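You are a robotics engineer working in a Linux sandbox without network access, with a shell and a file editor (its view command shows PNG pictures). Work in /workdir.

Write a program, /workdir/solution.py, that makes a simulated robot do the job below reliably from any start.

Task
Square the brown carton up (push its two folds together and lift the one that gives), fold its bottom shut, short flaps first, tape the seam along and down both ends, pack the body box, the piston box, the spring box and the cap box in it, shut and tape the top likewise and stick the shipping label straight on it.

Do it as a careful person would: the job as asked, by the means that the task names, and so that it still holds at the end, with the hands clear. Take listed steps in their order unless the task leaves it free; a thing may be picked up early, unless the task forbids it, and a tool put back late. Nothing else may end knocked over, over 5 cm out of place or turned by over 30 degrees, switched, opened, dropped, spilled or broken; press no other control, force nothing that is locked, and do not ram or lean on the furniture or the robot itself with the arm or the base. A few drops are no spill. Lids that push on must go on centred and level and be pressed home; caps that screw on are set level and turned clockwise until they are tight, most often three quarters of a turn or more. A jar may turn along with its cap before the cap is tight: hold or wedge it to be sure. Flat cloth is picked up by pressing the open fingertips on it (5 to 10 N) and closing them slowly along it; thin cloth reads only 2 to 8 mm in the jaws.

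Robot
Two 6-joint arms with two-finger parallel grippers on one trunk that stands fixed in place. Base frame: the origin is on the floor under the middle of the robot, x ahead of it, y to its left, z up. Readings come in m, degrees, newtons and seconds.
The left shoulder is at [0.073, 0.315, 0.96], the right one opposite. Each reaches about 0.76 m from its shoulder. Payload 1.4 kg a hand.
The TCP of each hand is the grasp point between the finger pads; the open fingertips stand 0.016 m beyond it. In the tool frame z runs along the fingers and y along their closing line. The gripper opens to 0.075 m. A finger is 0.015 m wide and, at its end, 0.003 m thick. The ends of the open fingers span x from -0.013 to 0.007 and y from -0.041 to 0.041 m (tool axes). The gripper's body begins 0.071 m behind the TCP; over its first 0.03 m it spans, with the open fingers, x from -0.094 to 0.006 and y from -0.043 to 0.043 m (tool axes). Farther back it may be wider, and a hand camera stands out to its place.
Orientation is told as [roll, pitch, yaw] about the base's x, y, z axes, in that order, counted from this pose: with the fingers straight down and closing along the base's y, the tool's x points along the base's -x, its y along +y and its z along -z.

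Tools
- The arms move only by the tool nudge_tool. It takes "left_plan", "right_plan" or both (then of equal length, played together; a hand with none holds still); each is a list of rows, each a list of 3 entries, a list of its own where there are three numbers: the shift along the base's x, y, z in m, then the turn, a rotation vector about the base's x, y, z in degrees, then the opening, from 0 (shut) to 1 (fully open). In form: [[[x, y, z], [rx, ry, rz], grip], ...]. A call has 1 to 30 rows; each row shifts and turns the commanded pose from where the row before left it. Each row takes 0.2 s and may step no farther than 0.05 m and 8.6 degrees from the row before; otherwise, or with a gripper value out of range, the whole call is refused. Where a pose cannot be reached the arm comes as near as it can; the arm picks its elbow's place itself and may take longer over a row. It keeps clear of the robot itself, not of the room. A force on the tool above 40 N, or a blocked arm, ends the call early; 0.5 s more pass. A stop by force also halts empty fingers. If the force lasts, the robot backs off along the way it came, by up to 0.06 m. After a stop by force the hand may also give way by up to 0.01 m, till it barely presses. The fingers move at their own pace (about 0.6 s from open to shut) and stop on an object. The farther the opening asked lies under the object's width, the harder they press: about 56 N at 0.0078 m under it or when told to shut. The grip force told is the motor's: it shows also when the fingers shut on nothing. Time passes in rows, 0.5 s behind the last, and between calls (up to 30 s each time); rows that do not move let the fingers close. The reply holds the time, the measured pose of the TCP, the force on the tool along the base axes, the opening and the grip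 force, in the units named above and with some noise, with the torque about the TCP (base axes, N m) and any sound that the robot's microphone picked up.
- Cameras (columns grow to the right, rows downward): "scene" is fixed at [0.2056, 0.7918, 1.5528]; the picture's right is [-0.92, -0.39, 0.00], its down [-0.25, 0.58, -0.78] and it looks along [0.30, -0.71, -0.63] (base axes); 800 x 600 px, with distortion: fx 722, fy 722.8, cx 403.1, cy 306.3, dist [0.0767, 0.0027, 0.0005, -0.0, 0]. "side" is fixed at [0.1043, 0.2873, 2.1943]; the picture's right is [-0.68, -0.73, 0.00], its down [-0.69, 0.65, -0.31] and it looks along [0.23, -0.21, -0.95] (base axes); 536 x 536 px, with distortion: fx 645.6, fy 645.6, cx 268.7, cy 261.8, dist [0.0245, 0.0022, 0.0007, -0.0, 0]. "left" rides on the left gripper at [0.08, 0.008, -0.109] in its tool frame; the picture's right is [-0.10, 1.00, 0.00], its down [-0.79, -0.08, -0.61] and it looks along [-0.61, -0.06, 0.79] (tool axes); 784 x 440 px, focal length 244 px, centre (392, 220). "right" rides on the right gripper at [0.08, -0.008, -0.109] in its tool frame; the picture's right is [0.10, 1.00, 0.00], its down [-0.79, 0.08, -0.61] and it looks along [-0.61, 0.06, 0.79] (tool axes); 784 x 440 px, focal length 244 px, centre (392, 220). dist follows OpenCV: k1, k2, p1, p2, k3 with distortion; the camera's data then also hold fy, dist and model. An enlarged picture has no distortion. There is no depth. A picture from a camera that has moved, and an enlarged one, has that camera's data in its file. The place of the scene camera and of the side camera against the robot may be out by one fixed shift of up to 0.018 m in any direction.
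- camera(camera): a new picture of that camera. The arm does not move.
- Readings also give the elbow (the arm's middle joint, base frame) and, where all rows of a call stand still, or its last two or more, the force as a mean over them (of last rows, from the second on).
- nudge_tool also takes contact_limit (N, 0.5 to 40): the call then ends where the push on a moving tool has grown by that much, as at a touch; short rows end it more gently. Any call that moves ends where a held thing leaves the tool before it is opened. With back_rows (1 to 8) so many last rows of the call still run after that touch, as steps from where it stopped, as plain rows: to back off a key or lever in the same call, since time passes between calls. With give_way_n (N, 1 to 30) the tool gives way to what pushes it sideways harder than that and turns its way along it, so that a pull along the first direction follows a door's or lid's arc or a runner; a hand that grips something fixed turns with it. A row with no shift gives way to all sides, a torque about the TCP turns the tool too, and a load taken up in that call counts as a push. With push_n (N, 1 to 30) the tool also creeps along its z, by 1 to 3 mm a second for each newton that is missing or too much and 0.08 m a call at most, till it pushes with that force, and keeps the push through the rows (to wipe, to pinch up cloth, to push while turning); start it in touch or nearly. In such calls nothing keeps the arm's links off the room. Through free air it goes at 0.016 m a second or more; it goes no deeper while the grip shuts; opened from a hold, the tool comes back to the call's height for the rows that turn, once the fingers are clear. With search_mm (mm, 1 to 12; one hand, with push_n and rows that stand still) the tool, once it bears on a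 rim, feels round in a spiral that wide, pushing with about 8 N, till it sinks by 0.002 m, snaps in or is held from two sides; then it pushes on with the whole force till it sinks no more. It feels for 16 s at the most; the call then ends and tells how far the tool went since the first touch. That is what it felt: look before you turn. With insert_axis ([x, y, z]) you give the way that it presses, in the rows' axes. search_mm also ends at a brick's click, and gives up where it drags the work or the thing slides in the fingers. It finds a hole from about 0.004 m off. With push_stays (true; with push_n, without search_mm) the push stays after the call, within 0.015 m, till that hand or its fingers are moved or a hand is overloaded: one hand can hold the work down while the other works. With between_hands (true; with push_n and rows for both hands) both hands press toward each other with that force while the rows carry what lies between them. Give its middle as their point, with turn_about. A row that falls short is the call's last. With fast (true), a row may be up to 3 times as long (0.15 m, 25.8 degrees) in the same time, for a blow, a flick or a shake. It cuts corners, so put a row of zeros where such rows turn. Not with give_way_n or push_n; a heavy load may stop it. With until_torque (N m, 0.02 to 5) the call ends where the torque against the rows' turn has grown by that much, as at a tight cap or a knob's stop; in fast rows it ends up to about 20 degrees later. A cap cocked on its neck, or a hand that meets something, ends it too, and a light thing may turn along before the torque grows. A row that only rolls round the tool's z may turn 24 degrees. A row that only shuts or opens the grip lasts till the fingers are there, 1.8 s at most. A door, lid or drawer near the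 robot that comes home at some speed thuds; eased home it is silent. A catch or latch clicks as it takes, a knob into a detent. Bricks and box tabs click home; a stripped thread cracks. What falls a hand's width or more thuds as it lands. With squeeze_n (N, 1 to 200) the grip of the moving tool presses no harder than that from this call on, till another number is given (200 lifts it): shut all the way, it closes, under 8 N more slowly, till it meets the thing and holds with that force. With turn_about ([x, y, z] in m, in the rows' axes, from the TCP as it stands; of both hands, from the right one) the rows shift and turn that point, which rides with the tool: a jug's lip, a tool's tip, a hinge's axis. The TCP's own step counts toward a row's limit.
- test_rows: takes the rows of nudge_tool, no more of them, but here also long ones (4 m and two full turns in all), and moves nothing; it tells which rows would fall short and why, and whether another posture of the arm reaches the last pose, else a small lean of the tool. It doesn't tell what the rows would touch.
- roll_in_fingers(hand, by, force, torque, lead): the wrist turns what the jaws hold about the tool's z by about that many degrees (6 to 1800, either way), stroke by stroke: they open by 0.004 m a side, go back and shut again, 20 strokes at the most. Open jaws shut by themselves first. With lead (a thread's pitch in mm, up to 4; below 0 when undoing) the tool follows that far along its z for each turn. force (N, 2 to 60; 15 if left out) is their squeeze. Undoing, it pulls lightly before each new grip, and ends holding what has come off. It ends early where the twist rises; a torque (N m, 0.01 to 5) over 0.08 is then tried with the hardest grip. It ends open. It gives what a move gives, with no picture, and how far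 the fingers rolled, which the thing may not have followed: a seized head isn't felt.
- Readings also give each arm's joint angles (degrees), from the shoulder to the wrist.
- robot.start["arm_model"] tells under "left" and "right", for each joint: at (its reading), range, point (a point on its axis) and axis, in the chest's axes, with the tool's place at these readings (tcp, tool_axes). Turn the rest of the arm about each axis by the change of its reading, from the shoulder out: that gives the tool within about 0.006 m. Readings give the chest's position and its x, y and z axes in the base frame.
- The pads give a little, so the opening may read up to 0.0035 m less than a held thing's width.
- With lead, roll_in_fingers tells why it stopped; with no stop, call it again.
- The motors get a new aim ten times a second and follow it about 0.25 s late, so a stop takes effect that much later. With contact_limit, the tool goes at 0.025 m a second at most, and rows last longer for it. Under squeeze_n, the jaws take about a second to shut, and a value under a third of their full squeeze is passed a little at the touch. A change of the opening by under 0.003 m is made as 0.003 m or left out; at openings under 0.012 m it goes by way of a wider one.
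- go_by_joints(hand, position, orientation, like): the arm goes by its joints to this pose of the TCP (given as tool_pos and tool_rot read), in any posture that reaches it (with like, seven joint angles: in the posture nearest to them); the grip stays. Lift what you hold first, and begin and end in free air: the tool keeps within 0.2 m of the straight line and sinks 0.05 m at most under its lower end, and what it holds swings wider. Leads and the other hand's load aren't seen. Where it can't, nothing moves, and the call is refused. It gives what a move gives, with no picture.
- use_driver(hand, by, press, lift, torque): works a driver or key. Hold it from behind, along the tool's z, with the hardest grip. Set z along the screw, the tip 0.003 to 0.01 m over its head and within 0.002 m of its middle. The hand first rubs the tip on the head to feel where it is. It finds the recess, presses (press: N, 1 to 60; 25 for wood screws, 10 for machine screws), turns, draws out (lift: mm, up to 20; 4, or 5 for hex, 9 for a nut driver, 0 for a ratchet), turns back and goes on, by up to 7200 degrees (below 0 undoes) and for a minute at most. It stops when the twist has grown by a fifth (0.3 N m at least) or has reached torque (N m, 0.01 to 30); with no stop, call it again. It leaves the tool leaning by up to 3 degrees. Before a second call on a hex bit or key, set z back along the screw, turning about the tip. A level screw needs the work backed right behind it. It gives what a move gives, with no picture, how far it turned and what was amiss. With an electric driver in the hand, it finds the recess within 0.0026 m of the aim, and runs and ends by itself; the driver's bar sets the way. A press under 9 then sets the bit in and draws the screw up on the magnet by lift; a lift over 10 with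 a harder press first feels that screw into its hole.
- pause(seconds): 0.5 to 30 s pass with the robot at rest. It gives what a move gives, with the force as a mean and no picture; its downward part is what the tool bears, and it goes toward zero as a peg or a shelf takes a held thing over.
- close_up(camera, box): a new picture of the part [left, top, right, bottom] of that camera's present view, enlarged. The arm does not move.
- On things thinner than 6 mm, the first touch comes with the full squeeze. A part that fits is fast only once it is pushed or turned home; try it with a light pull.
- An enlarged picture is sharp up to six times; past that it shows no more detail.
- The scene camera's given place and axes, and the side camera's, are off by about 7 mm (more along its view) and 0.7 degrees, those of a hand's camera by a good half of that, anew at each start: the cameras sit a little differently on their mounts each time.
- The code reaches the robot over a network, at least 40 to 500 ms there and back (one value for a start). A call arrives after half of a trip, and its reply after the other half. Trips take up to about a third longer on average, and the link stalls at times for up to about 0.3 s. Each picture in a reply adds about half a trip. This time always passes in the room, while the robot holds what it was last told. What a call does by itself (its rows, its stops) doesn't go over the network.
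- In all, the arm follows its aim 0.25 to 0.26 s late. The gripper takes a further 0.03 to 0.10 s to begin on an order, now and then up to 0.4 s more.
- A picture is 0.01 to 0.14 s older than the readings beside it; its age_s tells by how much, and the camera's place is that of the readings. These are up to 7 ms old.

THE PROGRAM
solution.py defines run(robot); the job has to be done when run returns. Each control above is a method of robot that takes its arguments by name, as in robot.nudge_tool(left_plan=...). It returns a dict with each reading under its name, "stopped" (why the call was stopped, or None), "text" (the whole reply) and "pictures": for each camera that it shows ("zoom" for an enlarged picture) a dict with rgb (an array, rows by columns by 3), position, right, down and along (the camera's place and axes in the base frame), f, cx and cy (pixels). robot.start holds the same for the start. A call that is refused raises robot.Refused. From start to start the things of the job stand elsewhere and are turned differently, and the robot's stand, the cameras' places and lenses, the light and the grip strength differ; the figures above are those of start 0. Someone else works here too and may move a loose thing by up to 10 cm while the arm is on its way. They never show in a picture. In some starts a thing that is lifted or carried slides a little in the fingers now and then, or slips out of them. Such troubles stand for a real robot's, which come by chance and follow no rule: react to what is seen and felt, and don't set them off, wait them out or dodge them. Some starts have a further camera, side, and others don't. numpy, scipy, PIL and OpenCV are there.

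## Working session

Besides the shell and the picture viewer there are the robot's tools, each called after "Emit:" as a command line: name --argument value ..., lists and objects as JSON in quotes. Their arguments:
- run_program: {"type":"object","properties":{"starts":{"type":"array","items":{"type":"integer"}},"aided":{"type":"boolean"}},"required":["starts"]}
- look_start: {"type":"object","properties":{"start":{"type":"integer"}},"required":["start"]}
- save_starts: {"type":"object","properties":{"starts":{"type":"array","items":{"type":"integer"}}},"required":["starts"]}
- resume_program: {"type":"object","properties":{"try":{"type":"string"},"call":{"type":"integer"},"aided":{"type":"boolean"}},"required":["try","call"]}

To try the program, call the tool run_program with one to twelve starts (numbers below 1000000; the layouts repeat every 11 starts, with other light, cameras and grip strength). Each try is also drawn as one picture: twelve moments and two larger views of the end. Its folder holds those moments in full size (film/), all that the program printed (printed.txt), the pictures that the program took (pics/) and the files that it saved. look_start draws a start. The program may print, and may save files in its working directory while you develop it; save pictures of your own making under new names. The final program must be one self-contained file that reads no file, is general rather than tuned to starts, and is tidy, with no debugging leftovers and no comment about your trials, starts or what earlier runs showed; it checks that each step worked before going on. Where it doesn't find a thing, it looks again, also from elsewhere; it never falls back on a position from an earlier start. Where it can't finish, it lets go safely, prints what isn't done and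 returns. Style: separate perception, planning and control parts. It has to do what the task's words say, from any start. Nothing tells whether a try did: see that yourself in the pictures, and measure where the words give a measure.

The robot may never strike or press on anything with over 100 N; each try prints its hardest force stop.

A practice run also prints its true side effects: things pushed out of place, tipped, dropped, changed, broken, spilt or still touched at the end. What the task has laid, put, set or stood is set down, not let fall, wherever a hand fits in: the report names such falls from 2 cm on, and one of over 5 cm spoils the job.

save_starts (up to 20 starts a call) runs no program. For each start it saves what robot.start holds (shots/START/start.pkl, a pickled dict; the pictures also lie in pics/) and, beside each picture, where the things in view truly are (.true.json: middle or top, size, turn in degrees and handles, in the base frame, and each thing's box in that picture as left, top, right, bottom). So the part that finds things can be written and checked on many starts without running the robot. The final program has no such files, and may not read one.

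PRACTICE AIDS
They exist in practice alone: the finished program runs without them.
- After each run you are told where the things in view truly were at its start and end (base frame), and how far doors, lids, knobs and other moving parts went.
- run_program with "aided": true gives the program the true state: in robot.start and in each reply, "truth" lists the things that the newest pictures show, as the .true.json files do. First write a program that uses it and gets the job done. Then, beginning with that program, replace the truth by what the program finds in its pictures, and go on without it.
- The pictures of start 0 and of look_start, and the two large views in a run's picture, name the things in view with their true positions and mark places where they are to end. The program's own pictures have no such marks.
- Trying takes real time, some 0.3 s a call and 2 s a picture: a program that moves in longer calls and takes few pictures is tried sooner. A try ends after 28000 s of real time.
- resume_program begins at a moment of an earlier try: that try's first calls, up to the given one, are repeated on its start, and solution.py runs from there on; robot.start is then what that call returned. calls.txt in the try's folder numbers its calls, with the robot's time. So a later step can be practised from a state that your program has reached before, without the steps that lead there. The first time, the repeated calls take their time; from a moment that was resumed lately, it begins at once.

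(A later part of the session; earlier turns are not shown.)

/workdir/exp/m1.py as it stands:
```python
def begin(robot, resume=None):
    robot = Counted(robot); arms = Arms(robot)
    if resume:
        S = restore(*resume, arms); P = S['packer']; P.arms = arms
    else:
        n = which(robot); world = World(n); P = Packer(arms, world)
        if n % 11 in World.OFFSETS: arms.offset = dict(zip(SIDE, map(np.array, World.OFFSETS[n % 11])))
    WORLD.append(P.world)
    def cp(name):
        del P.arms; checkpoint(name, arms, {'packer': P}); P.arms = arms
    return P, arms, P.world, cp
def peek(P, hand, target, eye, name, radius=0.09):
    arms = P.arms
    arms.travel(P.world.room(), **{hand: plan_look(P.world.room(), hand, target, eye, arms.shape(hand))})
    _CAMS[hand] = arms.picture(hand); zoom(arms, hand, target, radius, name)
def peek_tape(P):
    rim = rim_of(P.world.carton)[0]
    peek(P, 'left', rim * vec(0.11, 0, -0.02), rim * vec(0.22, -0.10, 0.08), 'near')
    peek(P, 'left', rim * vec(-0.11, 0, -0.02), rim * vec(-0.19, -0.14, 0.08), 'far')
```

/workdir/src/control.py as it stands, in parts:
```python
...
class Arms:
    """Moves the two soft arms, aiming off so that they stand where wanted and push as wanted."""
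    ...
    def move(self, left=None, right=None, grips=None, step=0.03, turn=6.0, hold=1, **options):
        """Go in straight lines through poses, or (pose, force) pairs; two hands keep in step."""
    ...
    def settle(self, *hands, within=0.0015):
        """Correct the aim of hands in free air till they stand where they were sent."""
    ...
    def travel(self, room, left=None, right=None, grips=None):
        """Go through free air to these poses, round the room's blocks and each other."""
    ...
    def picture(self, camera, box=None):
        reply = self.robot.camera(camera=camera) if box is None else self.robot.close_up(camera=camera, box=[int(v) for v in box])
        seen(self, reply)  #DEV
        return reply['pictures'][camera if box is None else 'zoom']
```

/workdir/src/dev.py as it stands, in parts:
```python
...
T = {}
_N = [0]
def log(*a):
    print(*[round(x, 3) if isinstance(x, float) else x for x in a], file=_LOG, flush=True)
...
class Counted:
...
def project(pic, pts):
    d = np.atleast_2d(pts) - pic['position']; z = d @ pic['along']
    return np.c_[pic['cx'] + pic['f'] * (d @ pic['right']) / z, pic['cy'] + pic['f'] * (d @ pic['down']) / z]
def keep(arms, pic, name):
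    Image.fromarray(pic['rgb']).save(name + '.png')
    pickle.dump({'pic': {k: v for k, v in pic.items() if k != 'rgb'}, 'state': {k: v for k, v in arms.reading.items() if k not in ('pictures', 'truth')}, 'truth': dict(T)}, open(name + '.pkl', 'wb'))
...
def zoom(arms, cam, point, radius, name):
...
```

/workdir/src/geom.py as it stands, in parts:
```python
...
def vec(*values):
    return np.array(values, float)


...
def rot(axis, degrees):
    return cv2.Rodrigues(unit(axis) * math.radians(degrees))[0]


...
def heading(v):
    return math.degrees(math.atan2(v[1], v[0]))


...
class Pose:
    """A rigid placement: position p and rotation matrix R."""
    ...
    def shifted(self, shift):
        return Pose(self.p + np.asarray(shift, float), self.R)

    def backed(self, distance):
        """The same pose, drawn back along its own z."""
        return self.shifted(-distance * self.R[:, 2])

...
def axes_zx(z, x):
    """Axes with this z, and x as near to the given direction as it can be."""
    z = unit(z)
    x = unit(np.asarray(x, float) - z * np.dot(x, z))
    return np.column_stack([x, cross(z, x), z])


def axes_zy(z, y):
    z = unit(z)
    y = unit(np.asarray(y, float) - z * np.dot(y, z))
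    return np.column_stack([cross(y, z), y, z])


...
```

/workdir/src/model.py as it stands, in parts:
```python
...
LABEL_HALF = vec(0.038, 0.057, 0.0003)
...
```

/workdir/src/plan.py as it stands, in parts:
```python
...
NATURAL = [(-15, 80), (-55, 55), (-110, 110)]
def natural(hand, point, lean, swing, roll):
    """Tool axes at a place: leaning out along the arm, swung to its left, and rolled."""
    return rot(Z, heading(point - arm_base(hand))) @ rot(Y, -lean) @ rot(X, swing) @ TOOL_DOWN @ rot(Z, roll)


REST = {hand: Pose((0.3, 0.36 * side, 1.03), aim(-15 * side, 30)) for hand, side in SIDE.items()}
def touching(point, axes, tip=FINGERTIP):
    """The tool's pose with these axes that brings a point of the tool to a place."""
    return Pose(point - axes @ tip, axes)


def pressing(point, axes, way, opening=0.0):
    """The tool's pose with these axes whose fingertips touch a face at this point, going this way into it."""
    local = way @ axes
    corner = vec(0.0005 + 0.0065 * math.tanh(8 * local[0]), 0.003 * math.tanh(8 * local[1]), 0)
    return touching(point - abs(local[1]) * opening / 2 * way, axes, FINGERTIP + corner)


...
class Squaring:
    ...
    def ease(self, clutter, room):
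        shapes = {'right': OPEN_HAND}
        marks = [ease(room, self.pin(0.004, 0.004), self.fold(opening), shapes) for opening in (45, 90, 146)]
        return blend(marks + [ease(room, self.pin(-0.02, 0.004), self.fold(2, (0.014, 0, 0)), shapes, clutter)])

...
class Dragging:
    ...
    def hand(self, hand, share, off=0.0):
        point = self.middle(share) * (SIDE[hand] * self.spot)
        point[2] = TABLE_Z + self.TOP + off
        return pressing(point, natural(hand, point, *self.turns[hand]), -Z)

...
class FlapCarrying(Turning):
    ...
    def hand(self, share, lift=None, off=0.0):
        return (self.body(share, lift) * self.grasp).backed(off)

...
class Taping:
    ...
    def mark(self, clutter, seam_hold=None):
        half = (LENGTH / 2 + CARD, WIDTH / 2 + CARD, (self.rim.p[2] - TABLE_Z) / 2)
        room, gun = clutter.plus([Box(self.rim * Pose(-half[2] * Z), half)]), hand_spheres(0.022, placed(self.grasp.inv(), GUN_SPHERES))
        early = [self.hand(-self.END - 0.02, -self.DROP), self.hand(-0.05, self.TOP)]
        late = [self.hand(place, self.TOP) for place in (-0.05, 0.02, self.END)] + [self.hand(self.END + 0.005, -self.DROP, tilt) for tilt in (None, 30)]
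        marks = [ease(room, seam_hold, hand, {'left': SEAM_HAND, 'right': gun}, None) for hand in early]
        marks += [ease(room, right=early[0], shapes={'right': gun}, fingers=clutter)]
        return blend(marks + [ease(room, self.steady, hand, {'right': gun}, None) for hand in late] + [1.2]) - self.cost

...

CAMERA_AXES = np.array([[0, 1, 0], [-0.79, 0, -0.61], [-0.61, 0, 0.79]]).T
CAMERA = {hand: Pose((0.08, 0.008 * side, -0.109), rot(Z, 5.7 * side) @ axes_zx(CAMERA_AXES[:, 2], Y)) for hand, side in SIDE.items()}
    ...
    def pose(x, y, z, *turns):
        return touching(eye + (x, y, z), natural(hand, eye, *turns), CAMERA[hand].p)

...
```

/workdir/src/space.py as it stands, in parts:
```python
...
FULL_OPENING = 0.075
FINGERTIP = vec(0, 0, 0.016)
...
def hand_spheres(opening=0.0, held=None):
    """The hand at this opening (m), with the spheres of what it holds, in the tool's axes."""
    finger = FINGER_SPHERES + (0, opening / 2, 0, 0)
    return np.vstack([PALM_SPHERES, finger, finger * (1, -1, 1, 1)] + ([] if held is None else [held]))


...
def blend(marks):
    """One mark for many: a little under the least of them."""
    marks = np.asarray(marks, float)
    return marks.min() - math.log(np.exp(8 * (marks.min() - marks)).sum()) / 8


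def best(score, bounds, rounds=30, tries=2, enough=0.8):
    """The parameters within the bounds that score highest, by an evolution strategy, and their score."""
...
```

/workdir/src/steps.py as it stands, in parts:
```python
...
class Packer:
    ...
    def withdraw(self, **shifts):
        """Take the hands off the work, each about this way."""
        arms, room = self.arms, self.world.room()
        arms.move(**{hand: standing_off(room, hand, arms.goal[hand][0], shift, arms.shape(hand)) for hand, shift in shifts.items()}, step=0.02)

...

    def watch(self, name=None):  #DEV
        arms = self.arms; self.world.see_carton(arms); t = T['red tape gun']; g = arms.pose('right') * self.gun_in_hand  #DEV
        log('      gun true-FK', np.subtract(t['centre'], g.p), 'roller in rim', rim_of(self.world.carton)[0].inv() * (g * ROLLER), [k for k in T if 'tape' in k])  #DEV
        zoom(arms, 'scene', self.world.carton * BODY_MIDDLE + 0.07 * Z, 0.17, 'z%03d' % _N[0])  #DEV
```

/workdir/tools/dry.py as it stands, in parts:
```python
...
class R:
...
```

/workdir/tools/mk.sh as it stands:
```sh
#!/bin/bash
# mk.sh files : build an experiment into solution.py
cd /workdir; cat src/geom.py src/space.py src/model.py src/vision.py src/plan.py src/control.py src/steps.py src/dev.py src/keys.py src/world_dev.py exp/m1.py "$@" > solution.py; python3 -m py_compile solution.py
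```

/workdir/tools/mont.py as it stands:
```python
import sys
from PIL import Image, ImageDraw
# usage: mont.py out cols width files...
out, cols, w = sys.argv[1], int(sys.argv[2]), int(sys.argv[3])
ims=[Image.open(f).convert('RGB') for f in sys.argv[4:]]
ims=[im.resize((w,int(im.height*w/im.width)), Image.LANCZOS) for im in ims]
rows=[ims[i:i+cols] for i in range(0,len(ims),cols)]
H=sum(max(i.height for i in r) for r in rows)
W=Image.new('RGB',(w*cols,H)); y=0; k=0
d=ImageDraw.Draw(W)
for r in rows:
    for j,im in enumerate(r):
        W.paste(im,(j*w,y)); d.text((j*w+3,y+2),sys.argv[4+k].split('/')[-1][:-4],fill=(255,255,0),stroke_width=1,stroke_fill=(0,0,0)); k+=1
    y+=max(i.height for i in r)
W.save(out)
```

View /workdir/tmp/m.png

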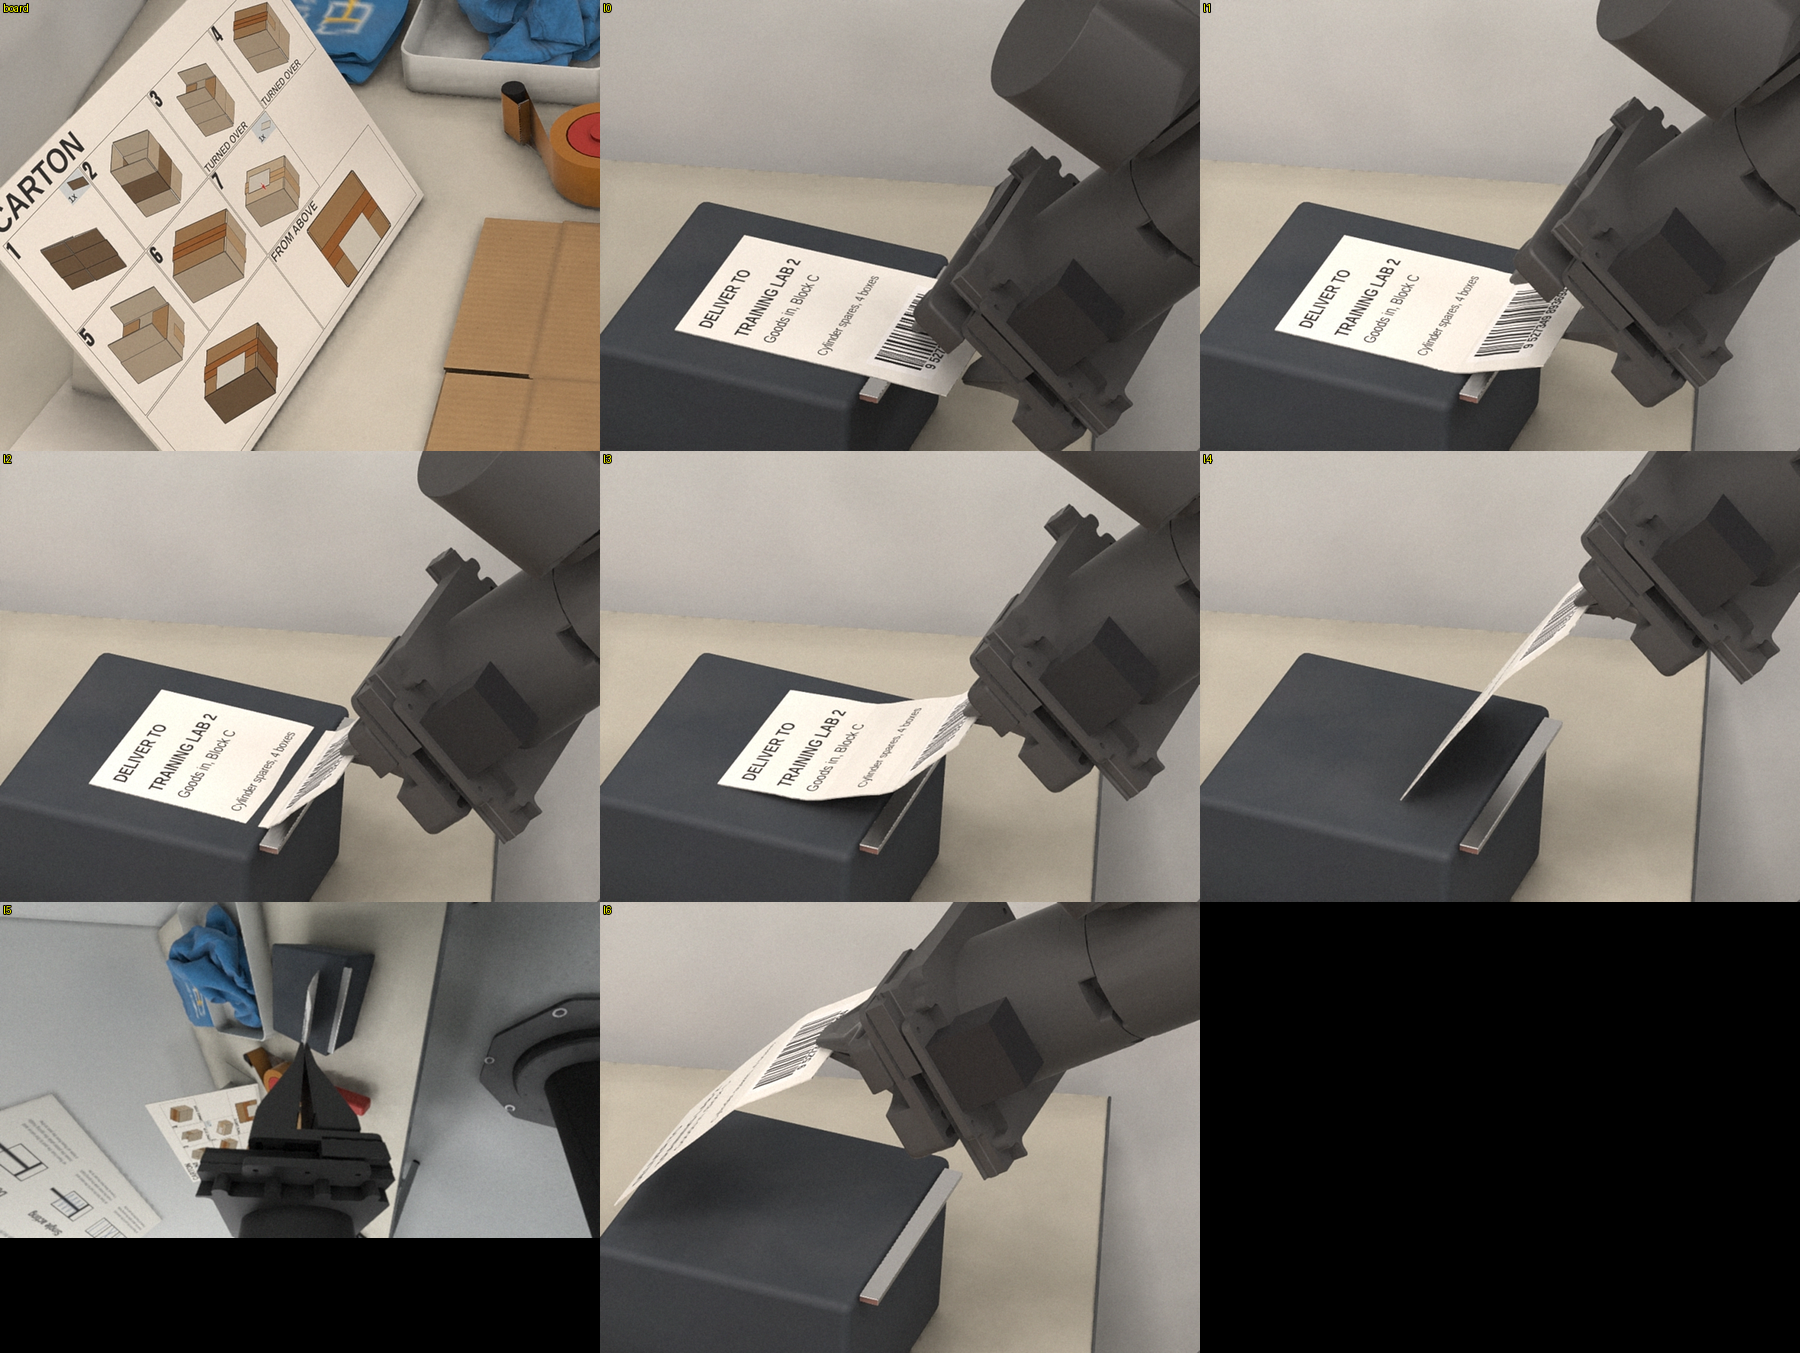

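```bash
cd /workdir; cat > exp/l2.py <<'E'
def run(robot):
    robot = Counted(robot); arms = Arms(robot)
    pic = robot.start['pictures']['scene']; u, v = project(pic, vec(0.8, 0.08, 0.83))[0]
    s = 0.2 * pic['f'] / np.linalg.norm(vec(0.8, 0.08, 0.83) - pic['position']) / 225
    for k, (a, b) in enumerate(((348, 228), (272, 190), (240, 372))):
        x, y = u + (a - 300) * s, v + (b - 225) * s
        keep(arms, arms.picture('scene', [x - 48, y - 36, x + 48, y + 36]), 'b%d' % k)
E
tools/mk.sh exp/l2.py
```

```text
(no output)
```

Emit:
run_program --starts '[5]' --aided true

```text
start 5: the program ran to its end; ended at 1 s after 3 calls; force stops 0; side effects: none; picture: runs/058_start5/film.png
truly, at the start (base frame, m): brown carton middle [0.545, 0.173, 0.742], turned -88.0 degrees; body box middle [0.437, 0.437, 0.762], turned -88.0 degrees; brown carton inside top [0.503, 0.172, 0.818], turned -88.0 degrees; piston box middle [0.437, 0.349, 0.762], turned -93.0 degrees; spring box middle [0.559, 0.437, 0.762], turned -91.0 degrees; cap box middle [0.559, 0.349, 0.762], turned -87.0 degrees; shipping label middle [0.433, -0.351, 0.815], turned -106.0 degrees; brown carton back bottom flap middle [0.464, 0.021, 0.751], turned to 0.0 degrees (shut 90.0, open 0.0); brown carton right bottom flap middle [0.468, -0.009, 0.744], turned to -0.0 degrees (shut 90.0, open 0.0); brown carton front bottom flap middle [0.459, 0.171, 0.742], turned to 0.0 degrees (shut 90.0, open 0.0); brown carton left bottom flap middle [0.462, 0.201, 0.748], turned to 0.0 degrees (shut 90.0, open 0.0); brown carton back wall middle [0.55, 0.023, 0.751], turned to 178.0 degrees (shut 90.0, open 0.0); brown carton left wall middle [0.544, 0.203, 0.748], turned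 to 2.0 degrees (shut 90.0, open 0.0); red tape gun middle [0.538, -0.175, 0.769], turned -2.0 degrees; grey goods tray middle [0.498, 0.393, 0.745], turned -90.0 degrees; brown carton back top flap middle [0.636, 0.026, 0.751], turned to 0.0 degrees (shut 90.0, open 0.0)
truly, at the end (base frame, m): brown carton middle [0.545, 0.173, 0.742], turned -88.0 degrees; body box middle [0.437, 0.437, 0.762], turned -88.0 degrees; brown carton inside top [0.503, 0.172, 0.818], turned -88.0 degrees; piston box middle [0.437, 0.349, 0.762], turned -93.0 degrees; spring box middle [0.559, 0.437, 0.762], turned -91.0 degrees; cap box middle [0.559, 0.349, 0.762], turned -87.0 degrees; shipping label middle [0.433, -0.351, 0.815], turned -106.0 degrees; brown carton back bottom flap middle [0.464, 0.021, 0.751], turned to 0.0 degrees (shut 90.0, open 0.0); brown carton right bottom flap middle [0.468, -0.009, 0.744], turned to -0.0 degrees (shut 90.0, open 0.0); brown carton front bottom flap middle [0.459, 0.171, 0.742], turned to 0.0 degrees (shut 90.0, open 0.0); brown carton left bottom flap middle [0.462, 0.201, 0.748], turned to 0.0 degrees (shut 90.0, open 0.0); brown carton back wall middle [0.55, 0.023, 0.751], turned to 178.0 degrees (shut 90.0, open 0.0); brown carton left wall middle [0.544, 0.203, 0.748], turned to 2.0 degrees (shut 90.0, open 0.0); red tape gun middle [0.538, -0.175, 0.769], turned -2.0 degrees; grey goods tray middle [0.498, 0.393, 0.745], turned -90.0 degrees; brown carton back top flap middle [0.636, 0.026, 0.751], turned to 0.0 degrees (shut 90.0, open 0.0)
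truly, parts that move: brown carton back bottom flap turns from 90 (shut) to 0 (open) degrees: 0 at the start, 0 to 0 on the way, 0 at the end; brown carton right bottom flap turns from 90 (shut) to 0 (open) degrees: -0 at the start, -0 to -0 on the way, -0 at the end; brown carton front bottom flap turns from 90 (shut) to 0 (open) degrees: 0 at the start, 0 to 0 on the way, 0 at the end; brown carton left bottom flap turns from 90 (shut) to 0 (open) degrees: 0 at the start, 0 to 0 on the way, 0 at the end; brown carton back wall turns from 90 (shut) to 0 (open) degrees: 178 at the start, 178 to 178 on the way, 178 at the end; brown carton left wall turns from 90 (shut) to 0 (open) degrees: 2 at the start, 2 to 2 on the way, 2 at the end; brown carton back top flap turns from 90 (shut) to 0 (open) degrees: 0 at the start, 0 to 0 on the way, 0 at the end
```

```bash
cd /workdir && D=$(ls -d runs/* | tail -1); python3 tools/mont.py tmp/m.png 3 600 $D/b?.png
```

```text
(no output)
```

View /workdir/tmp/m.png

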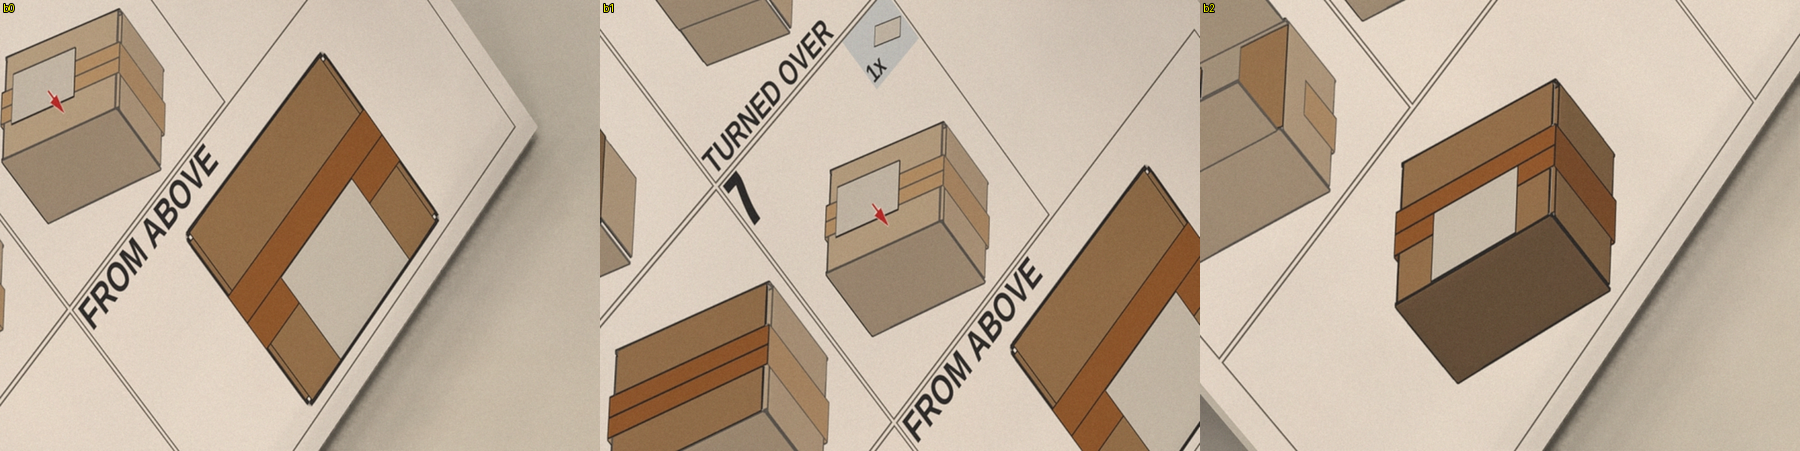

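```bash
cd /workdir; python3 - <<'E'
s=open('src/plan.py').read()
s=s.replace("early = [self.hand(-self.END - 0.02, -self.DROP), self.hand(-0.05, self.TOP)]","early = [self.hand(-self.END - 0.022, -self.DROP), self.hand(-self.END - 0.022, 0.01), self.hand(-0.05, self.TOP)]")
s=s.replace("CAMERA_AXES = ",'''class Labelling:
    """The right hand lifts the label's free tab with one finger, pinches it and lays the label on a top flap, far end first.
    The left hand pins it there while the right draws its finger off the glue, and then rubs it down.

    A label's axes have y along it, away from the tab."""

    GAP, BITE, TAB, ASIDE = 0.026, 0.013, 0.038, 0.031
    BOUNDS = [(35, 56), (30, 50)] + NATURAL
    SHAPES = {'right': hand_spheres(GAP)}

    def __init__(self, label, top, facing, side, first_pitch, last_pitch, *turns):
        self.label, self.facing, self.pitches = label, facing, (first_pitch, last_pitch)
        along = top.R[:, 0] * np.sign(top.R[0, 0])
        self.goal = Pose(top.p, axes_zy(Z, along)) * Pose((side * self.ASIDE, 0, 0))
        self.rub_axes = natural('left', self.goal.p, *turns)

    def pinch(self, label, pitch, ahead, height, opening=0.0):
        """The right hand with the end of a label's tab on its lower finger, so far from where that end lies when flat."""
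        axes = label.R @ axes_zx(rot(X, -pitch) @ Y, self.facing * X)
        return touching(label * vec(0, ahead - LABEL_HALF[1], height), axes, FINGERTIP - (0, np.sign(axes[2, 1]) * opening / 2, self.BITE))

    def taking(self, ahead, height, opening=0.0):
        return self.pinch(self.label, self.pitches[0], ahead, height, opening)

    def laying(self, slope, lift=0.0, opening=0.0):
        """The right hand when the label's far end is in its place and the part beyond the tab rises toward it at this slope."""
        rise = vec(0, 1, 0) * 2 * LABEL_HALF[1] - (2 * LABEL_HALF[1] - self.TAB) * (rot(X, -slope) @ Y) - self.TAB * (rot(X, -self.pitches[1]) @ Y)
        return self.pinch(self.goal, self.pitches[1], rise[1], rise[2] + lift, opening)

    def rub(self, x, y, height=0.0):
        return pressing(self.goal * vec(x, y, height), self.rub_axes, -Z)

    @classmethod
    def plan(cls, world, top):
        room = world.room()

        def score(*values):
            plan = cls(world.label, top, *values)
            poses = [plan.taking(*place, cls.GAP) for place in ((-0.025, 0.02), (0, -0.007), (0, 0.1))] + [plan.laying(50, 0.03)]
            marks = [ease(room, right=pose, shapes=cls.SHAPES) for pose in poses]
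            marks += [ease(room, plan.rub(0, 0.03), plan.laying(0).backed(back), cls.SHAPES) for back in (0, 0.03)]
            marks += [ease(room, plan.rub(x, y, 0.01)) for x in (-0.025, 0.025) for y in (-0.05, 0.05)]
            return blend(marks + [0.8]) - 0.01 * sum(plan.pitches)

        options = [(kind, *best(lambda *values: score(*kind, *values), cls.BOUNDS, 12, 1)) for kind in itertools.product((1, -1), repeat=2)]
        kind, values, mark = max(options, key=lambda option: option[2])
        log('   plan label', kind, values.round(1), mark + 0.01 * sum(values[:2]))  #DEV
        return cls(world.label, top, *kind, *values)


CAMERA_AXES = ''')
open('src/plan.py','w').write(s)
s=open('src/steps.py').read()
s=s.replace("    def watch(self, name=None):",'''    # The label

    def take_label(self, plan):
        arms, gap = self.arms, plan.GAP
        arms.travel(self.world.room(), REST['left'], plan.taking(-0.025, 0.02, gap), {'left': 0, 'right': gap / FULL_OPENING})
        arms.move(right=[plan.taking(-0.02, -0.005, gap), plan.taking(0, -0.007, gap)], step=0.008)
        arms.settle('right')
        tab = [plan.TAB * (Y - rot(X, -slope) @ Y)[1:] for slope in (0.4 * plan.pitches[0], 0.8 * plan.pitches[0], plan.pitches[0])]
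        arms.move(right=[plan.taking(*place, gap) for place in tab[:2]], step=0.004)
        self.look_label()  #DEV
        arms.move(right=plan.taking(*tab[2]), grips={'right': 0}, step=0.005, hold=3)
        self.look_label()  #DEV
        arms.move(right=[plan.taking(0.015, 0.07), plan.taking(0.02, 0.11)], step=0.008)
        arms.held['right'] = np.array([(x, 0, z, 0.02) for x in (-0.02, 0.02) for z in (0.04, 0.07, 0.1)])

    def lay_label(self, plan):
        arms, hanging = self.arms, plan.pitches[1] + 14
        arms.travel(self.world.room(), right=plan.laying(hanging, 0.04))
        arms.move(right=plan.laying(hanging, 0.012), step=0.01)
        arms.settle('right')
        self.look_label()  #DEV
        arms.held['right'] = None
        arms.move(right=[plan.laying(slope) for slope in np.linspace(hanging, 0, 6)], step=0.004)
        self.look_label()  #DEV
        arms.travel(self.world.room(), left=plan.rub(0, 0.03, 0.03))
        arms.move(left=[plan.rub(0, 0.03, 0.003), (plan.rub(0, 0.03), -6 * Z)], step=0.008, hold=3)
        self.look_label()  #DEV
        freed = plan.laying(0, 0, 0.014)
        arms.move(right=freed, grips={'right': 0.014 / FULL_OPENING}, hold=3)
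        arms.move(right=freed.shifted(plan.goal.R @ vec(0, -0.035, -0.004)), step=0.003)
        self.look_label()  #DEV
        self.withdraw(right=0.04 * Z)
        arms.travel(self.world.room(), right=REST['right'])
        self.look_label()  #DEV

    def rub_label(self, plan):
        for x in (0, -0.025, 0.025):
            here = self.arms.pose('left')
            self.arms.move(left=[here.shifted(0.012 * Z), plan.rub(x, 0.047, 0.012), plan.rub(x, 0.047), (plan.rub(x, 0.047), -5 * Z),
                                 (plan.rub(x, -0.05), -5 * Z - 2 * plan.goal.R[:, 1])], step=0.008, hold=2)
            self.look_label()  #DEV
        self.arms.move(left=self.arms.pose('left').shifted(0.04 * Z))

    def stick_label(self, top):
        plan = Labelling.plan(self.world, top)
        log('   label goal', plan.goal.p, heading(plan.goal.R[:, 0]))  #DEV
        self.take_label(plan)
        self.lay_label(plan)
        self.rub_label(plan)

    def look_label(self):  #DEV
        self.arms.picture('side'); t = T['shipping label']; log('   label', t.get('centre'), t.get('yaw'), t.get('tilt'), t.get('foot_top_z'))  #DEV
        zoom(self.arms, 'scene', np.array(t['centre']), 0.1, 'z%03d' % _N[0])  #DEV

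    def watch(self, name=None):''')
open('src/steps.py','w').write(s)
E
cat > exp/l1.py <<'E'
def run(robot):
    P, arms, world, cp = begin(robot)
    try:
        P.stick_label(Pose((0.53, 0.06, 0.752), rot(Z, -10)))
        arms.travel(world.room(), left=REST['left']); P.look_label()
    except (Failed, AssertionError) as e:
        log('!! FAILED', e)
E
tools/mk.sh exp/l1.py && python3 tools/dry.py 5; grep plan tmp/dry/log.txt
```

```text
   !! arms 27 0.014
   !! arms 28 0.016
start 5 calls 51 t 80
   plan label (1, -1) [ 41.3  31.9  24.4 -34.1  37.8] 0.33
```

```bash
cd /workdir && wc -l src/*.py exp/m1.py exp/l1.py solution.py && cat exp/l1.py && cat exp/m1.py
```

```text
   202 src/control.py
    89 src/dev.py
   205 src/geom.py
    10 src/keys.py
    49 src/model.py
   728 src/plan.py
   188 src/space.py
   477 src/steps.py
   189 src/vision.py
    70 src/world_dev.py
    19 exp/m1.py
     7 exp/l1.py
  2233 solution.py
  4466 total
def run(robot):
    P, arms, world, cp = begin(robot)
    try:
        P.stick_label(Pose((0.53, 0.06, 0.752), rot(Z, -10)))
        arms.travel(world.room(), left=REST['left']); P.look_label()
    except (Failed, AssertionError) as e:
        log('!! FAILED', e)
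def begin(robot, resume=None):
    robot = Counted(robot); arms = Arms(robot)
    if resume:
        S = restore(*resume, arms); P = S['packer']; P.arms = arms
    else:
        n = which(robot); world = World(n); P = Packer(arms, world)
        if n % 11 in World.OFFSETS: arms.offset = dict(zip(SIDE, map(np.array, World.OFFSETS[n % 11])))
    WORLD.append(P.world)
    def cp(name):
        del P.arms; checkpoint(name, arms, {'packer': P}); P.arms = arms
    return P, arms, P.world, cp
def peek(P, hand, target, eye, name, radius=0.09):
    arms = P.arms
    arms.travel(P.world.room(), **{hand: plan_look(P.world.room(), hand, target, eye, arms.shape(hand))})
    _CAMS[hand] = arms.picture(hand); zoom(arms, hand, target, radius, name)
def peek_tape(P):
    rim = rim_of(P.world.carton)[0]
    peek(P, 'left', rim * vec(0.11, 0, -0.02), rim * vec(0.22, -0.10, 0.08), 'near')
    peek(P, 'left', rim * vec(-0.11, 0, -0.02), rim * vec(-0.19, -0.14, 0.08), 'far')
```

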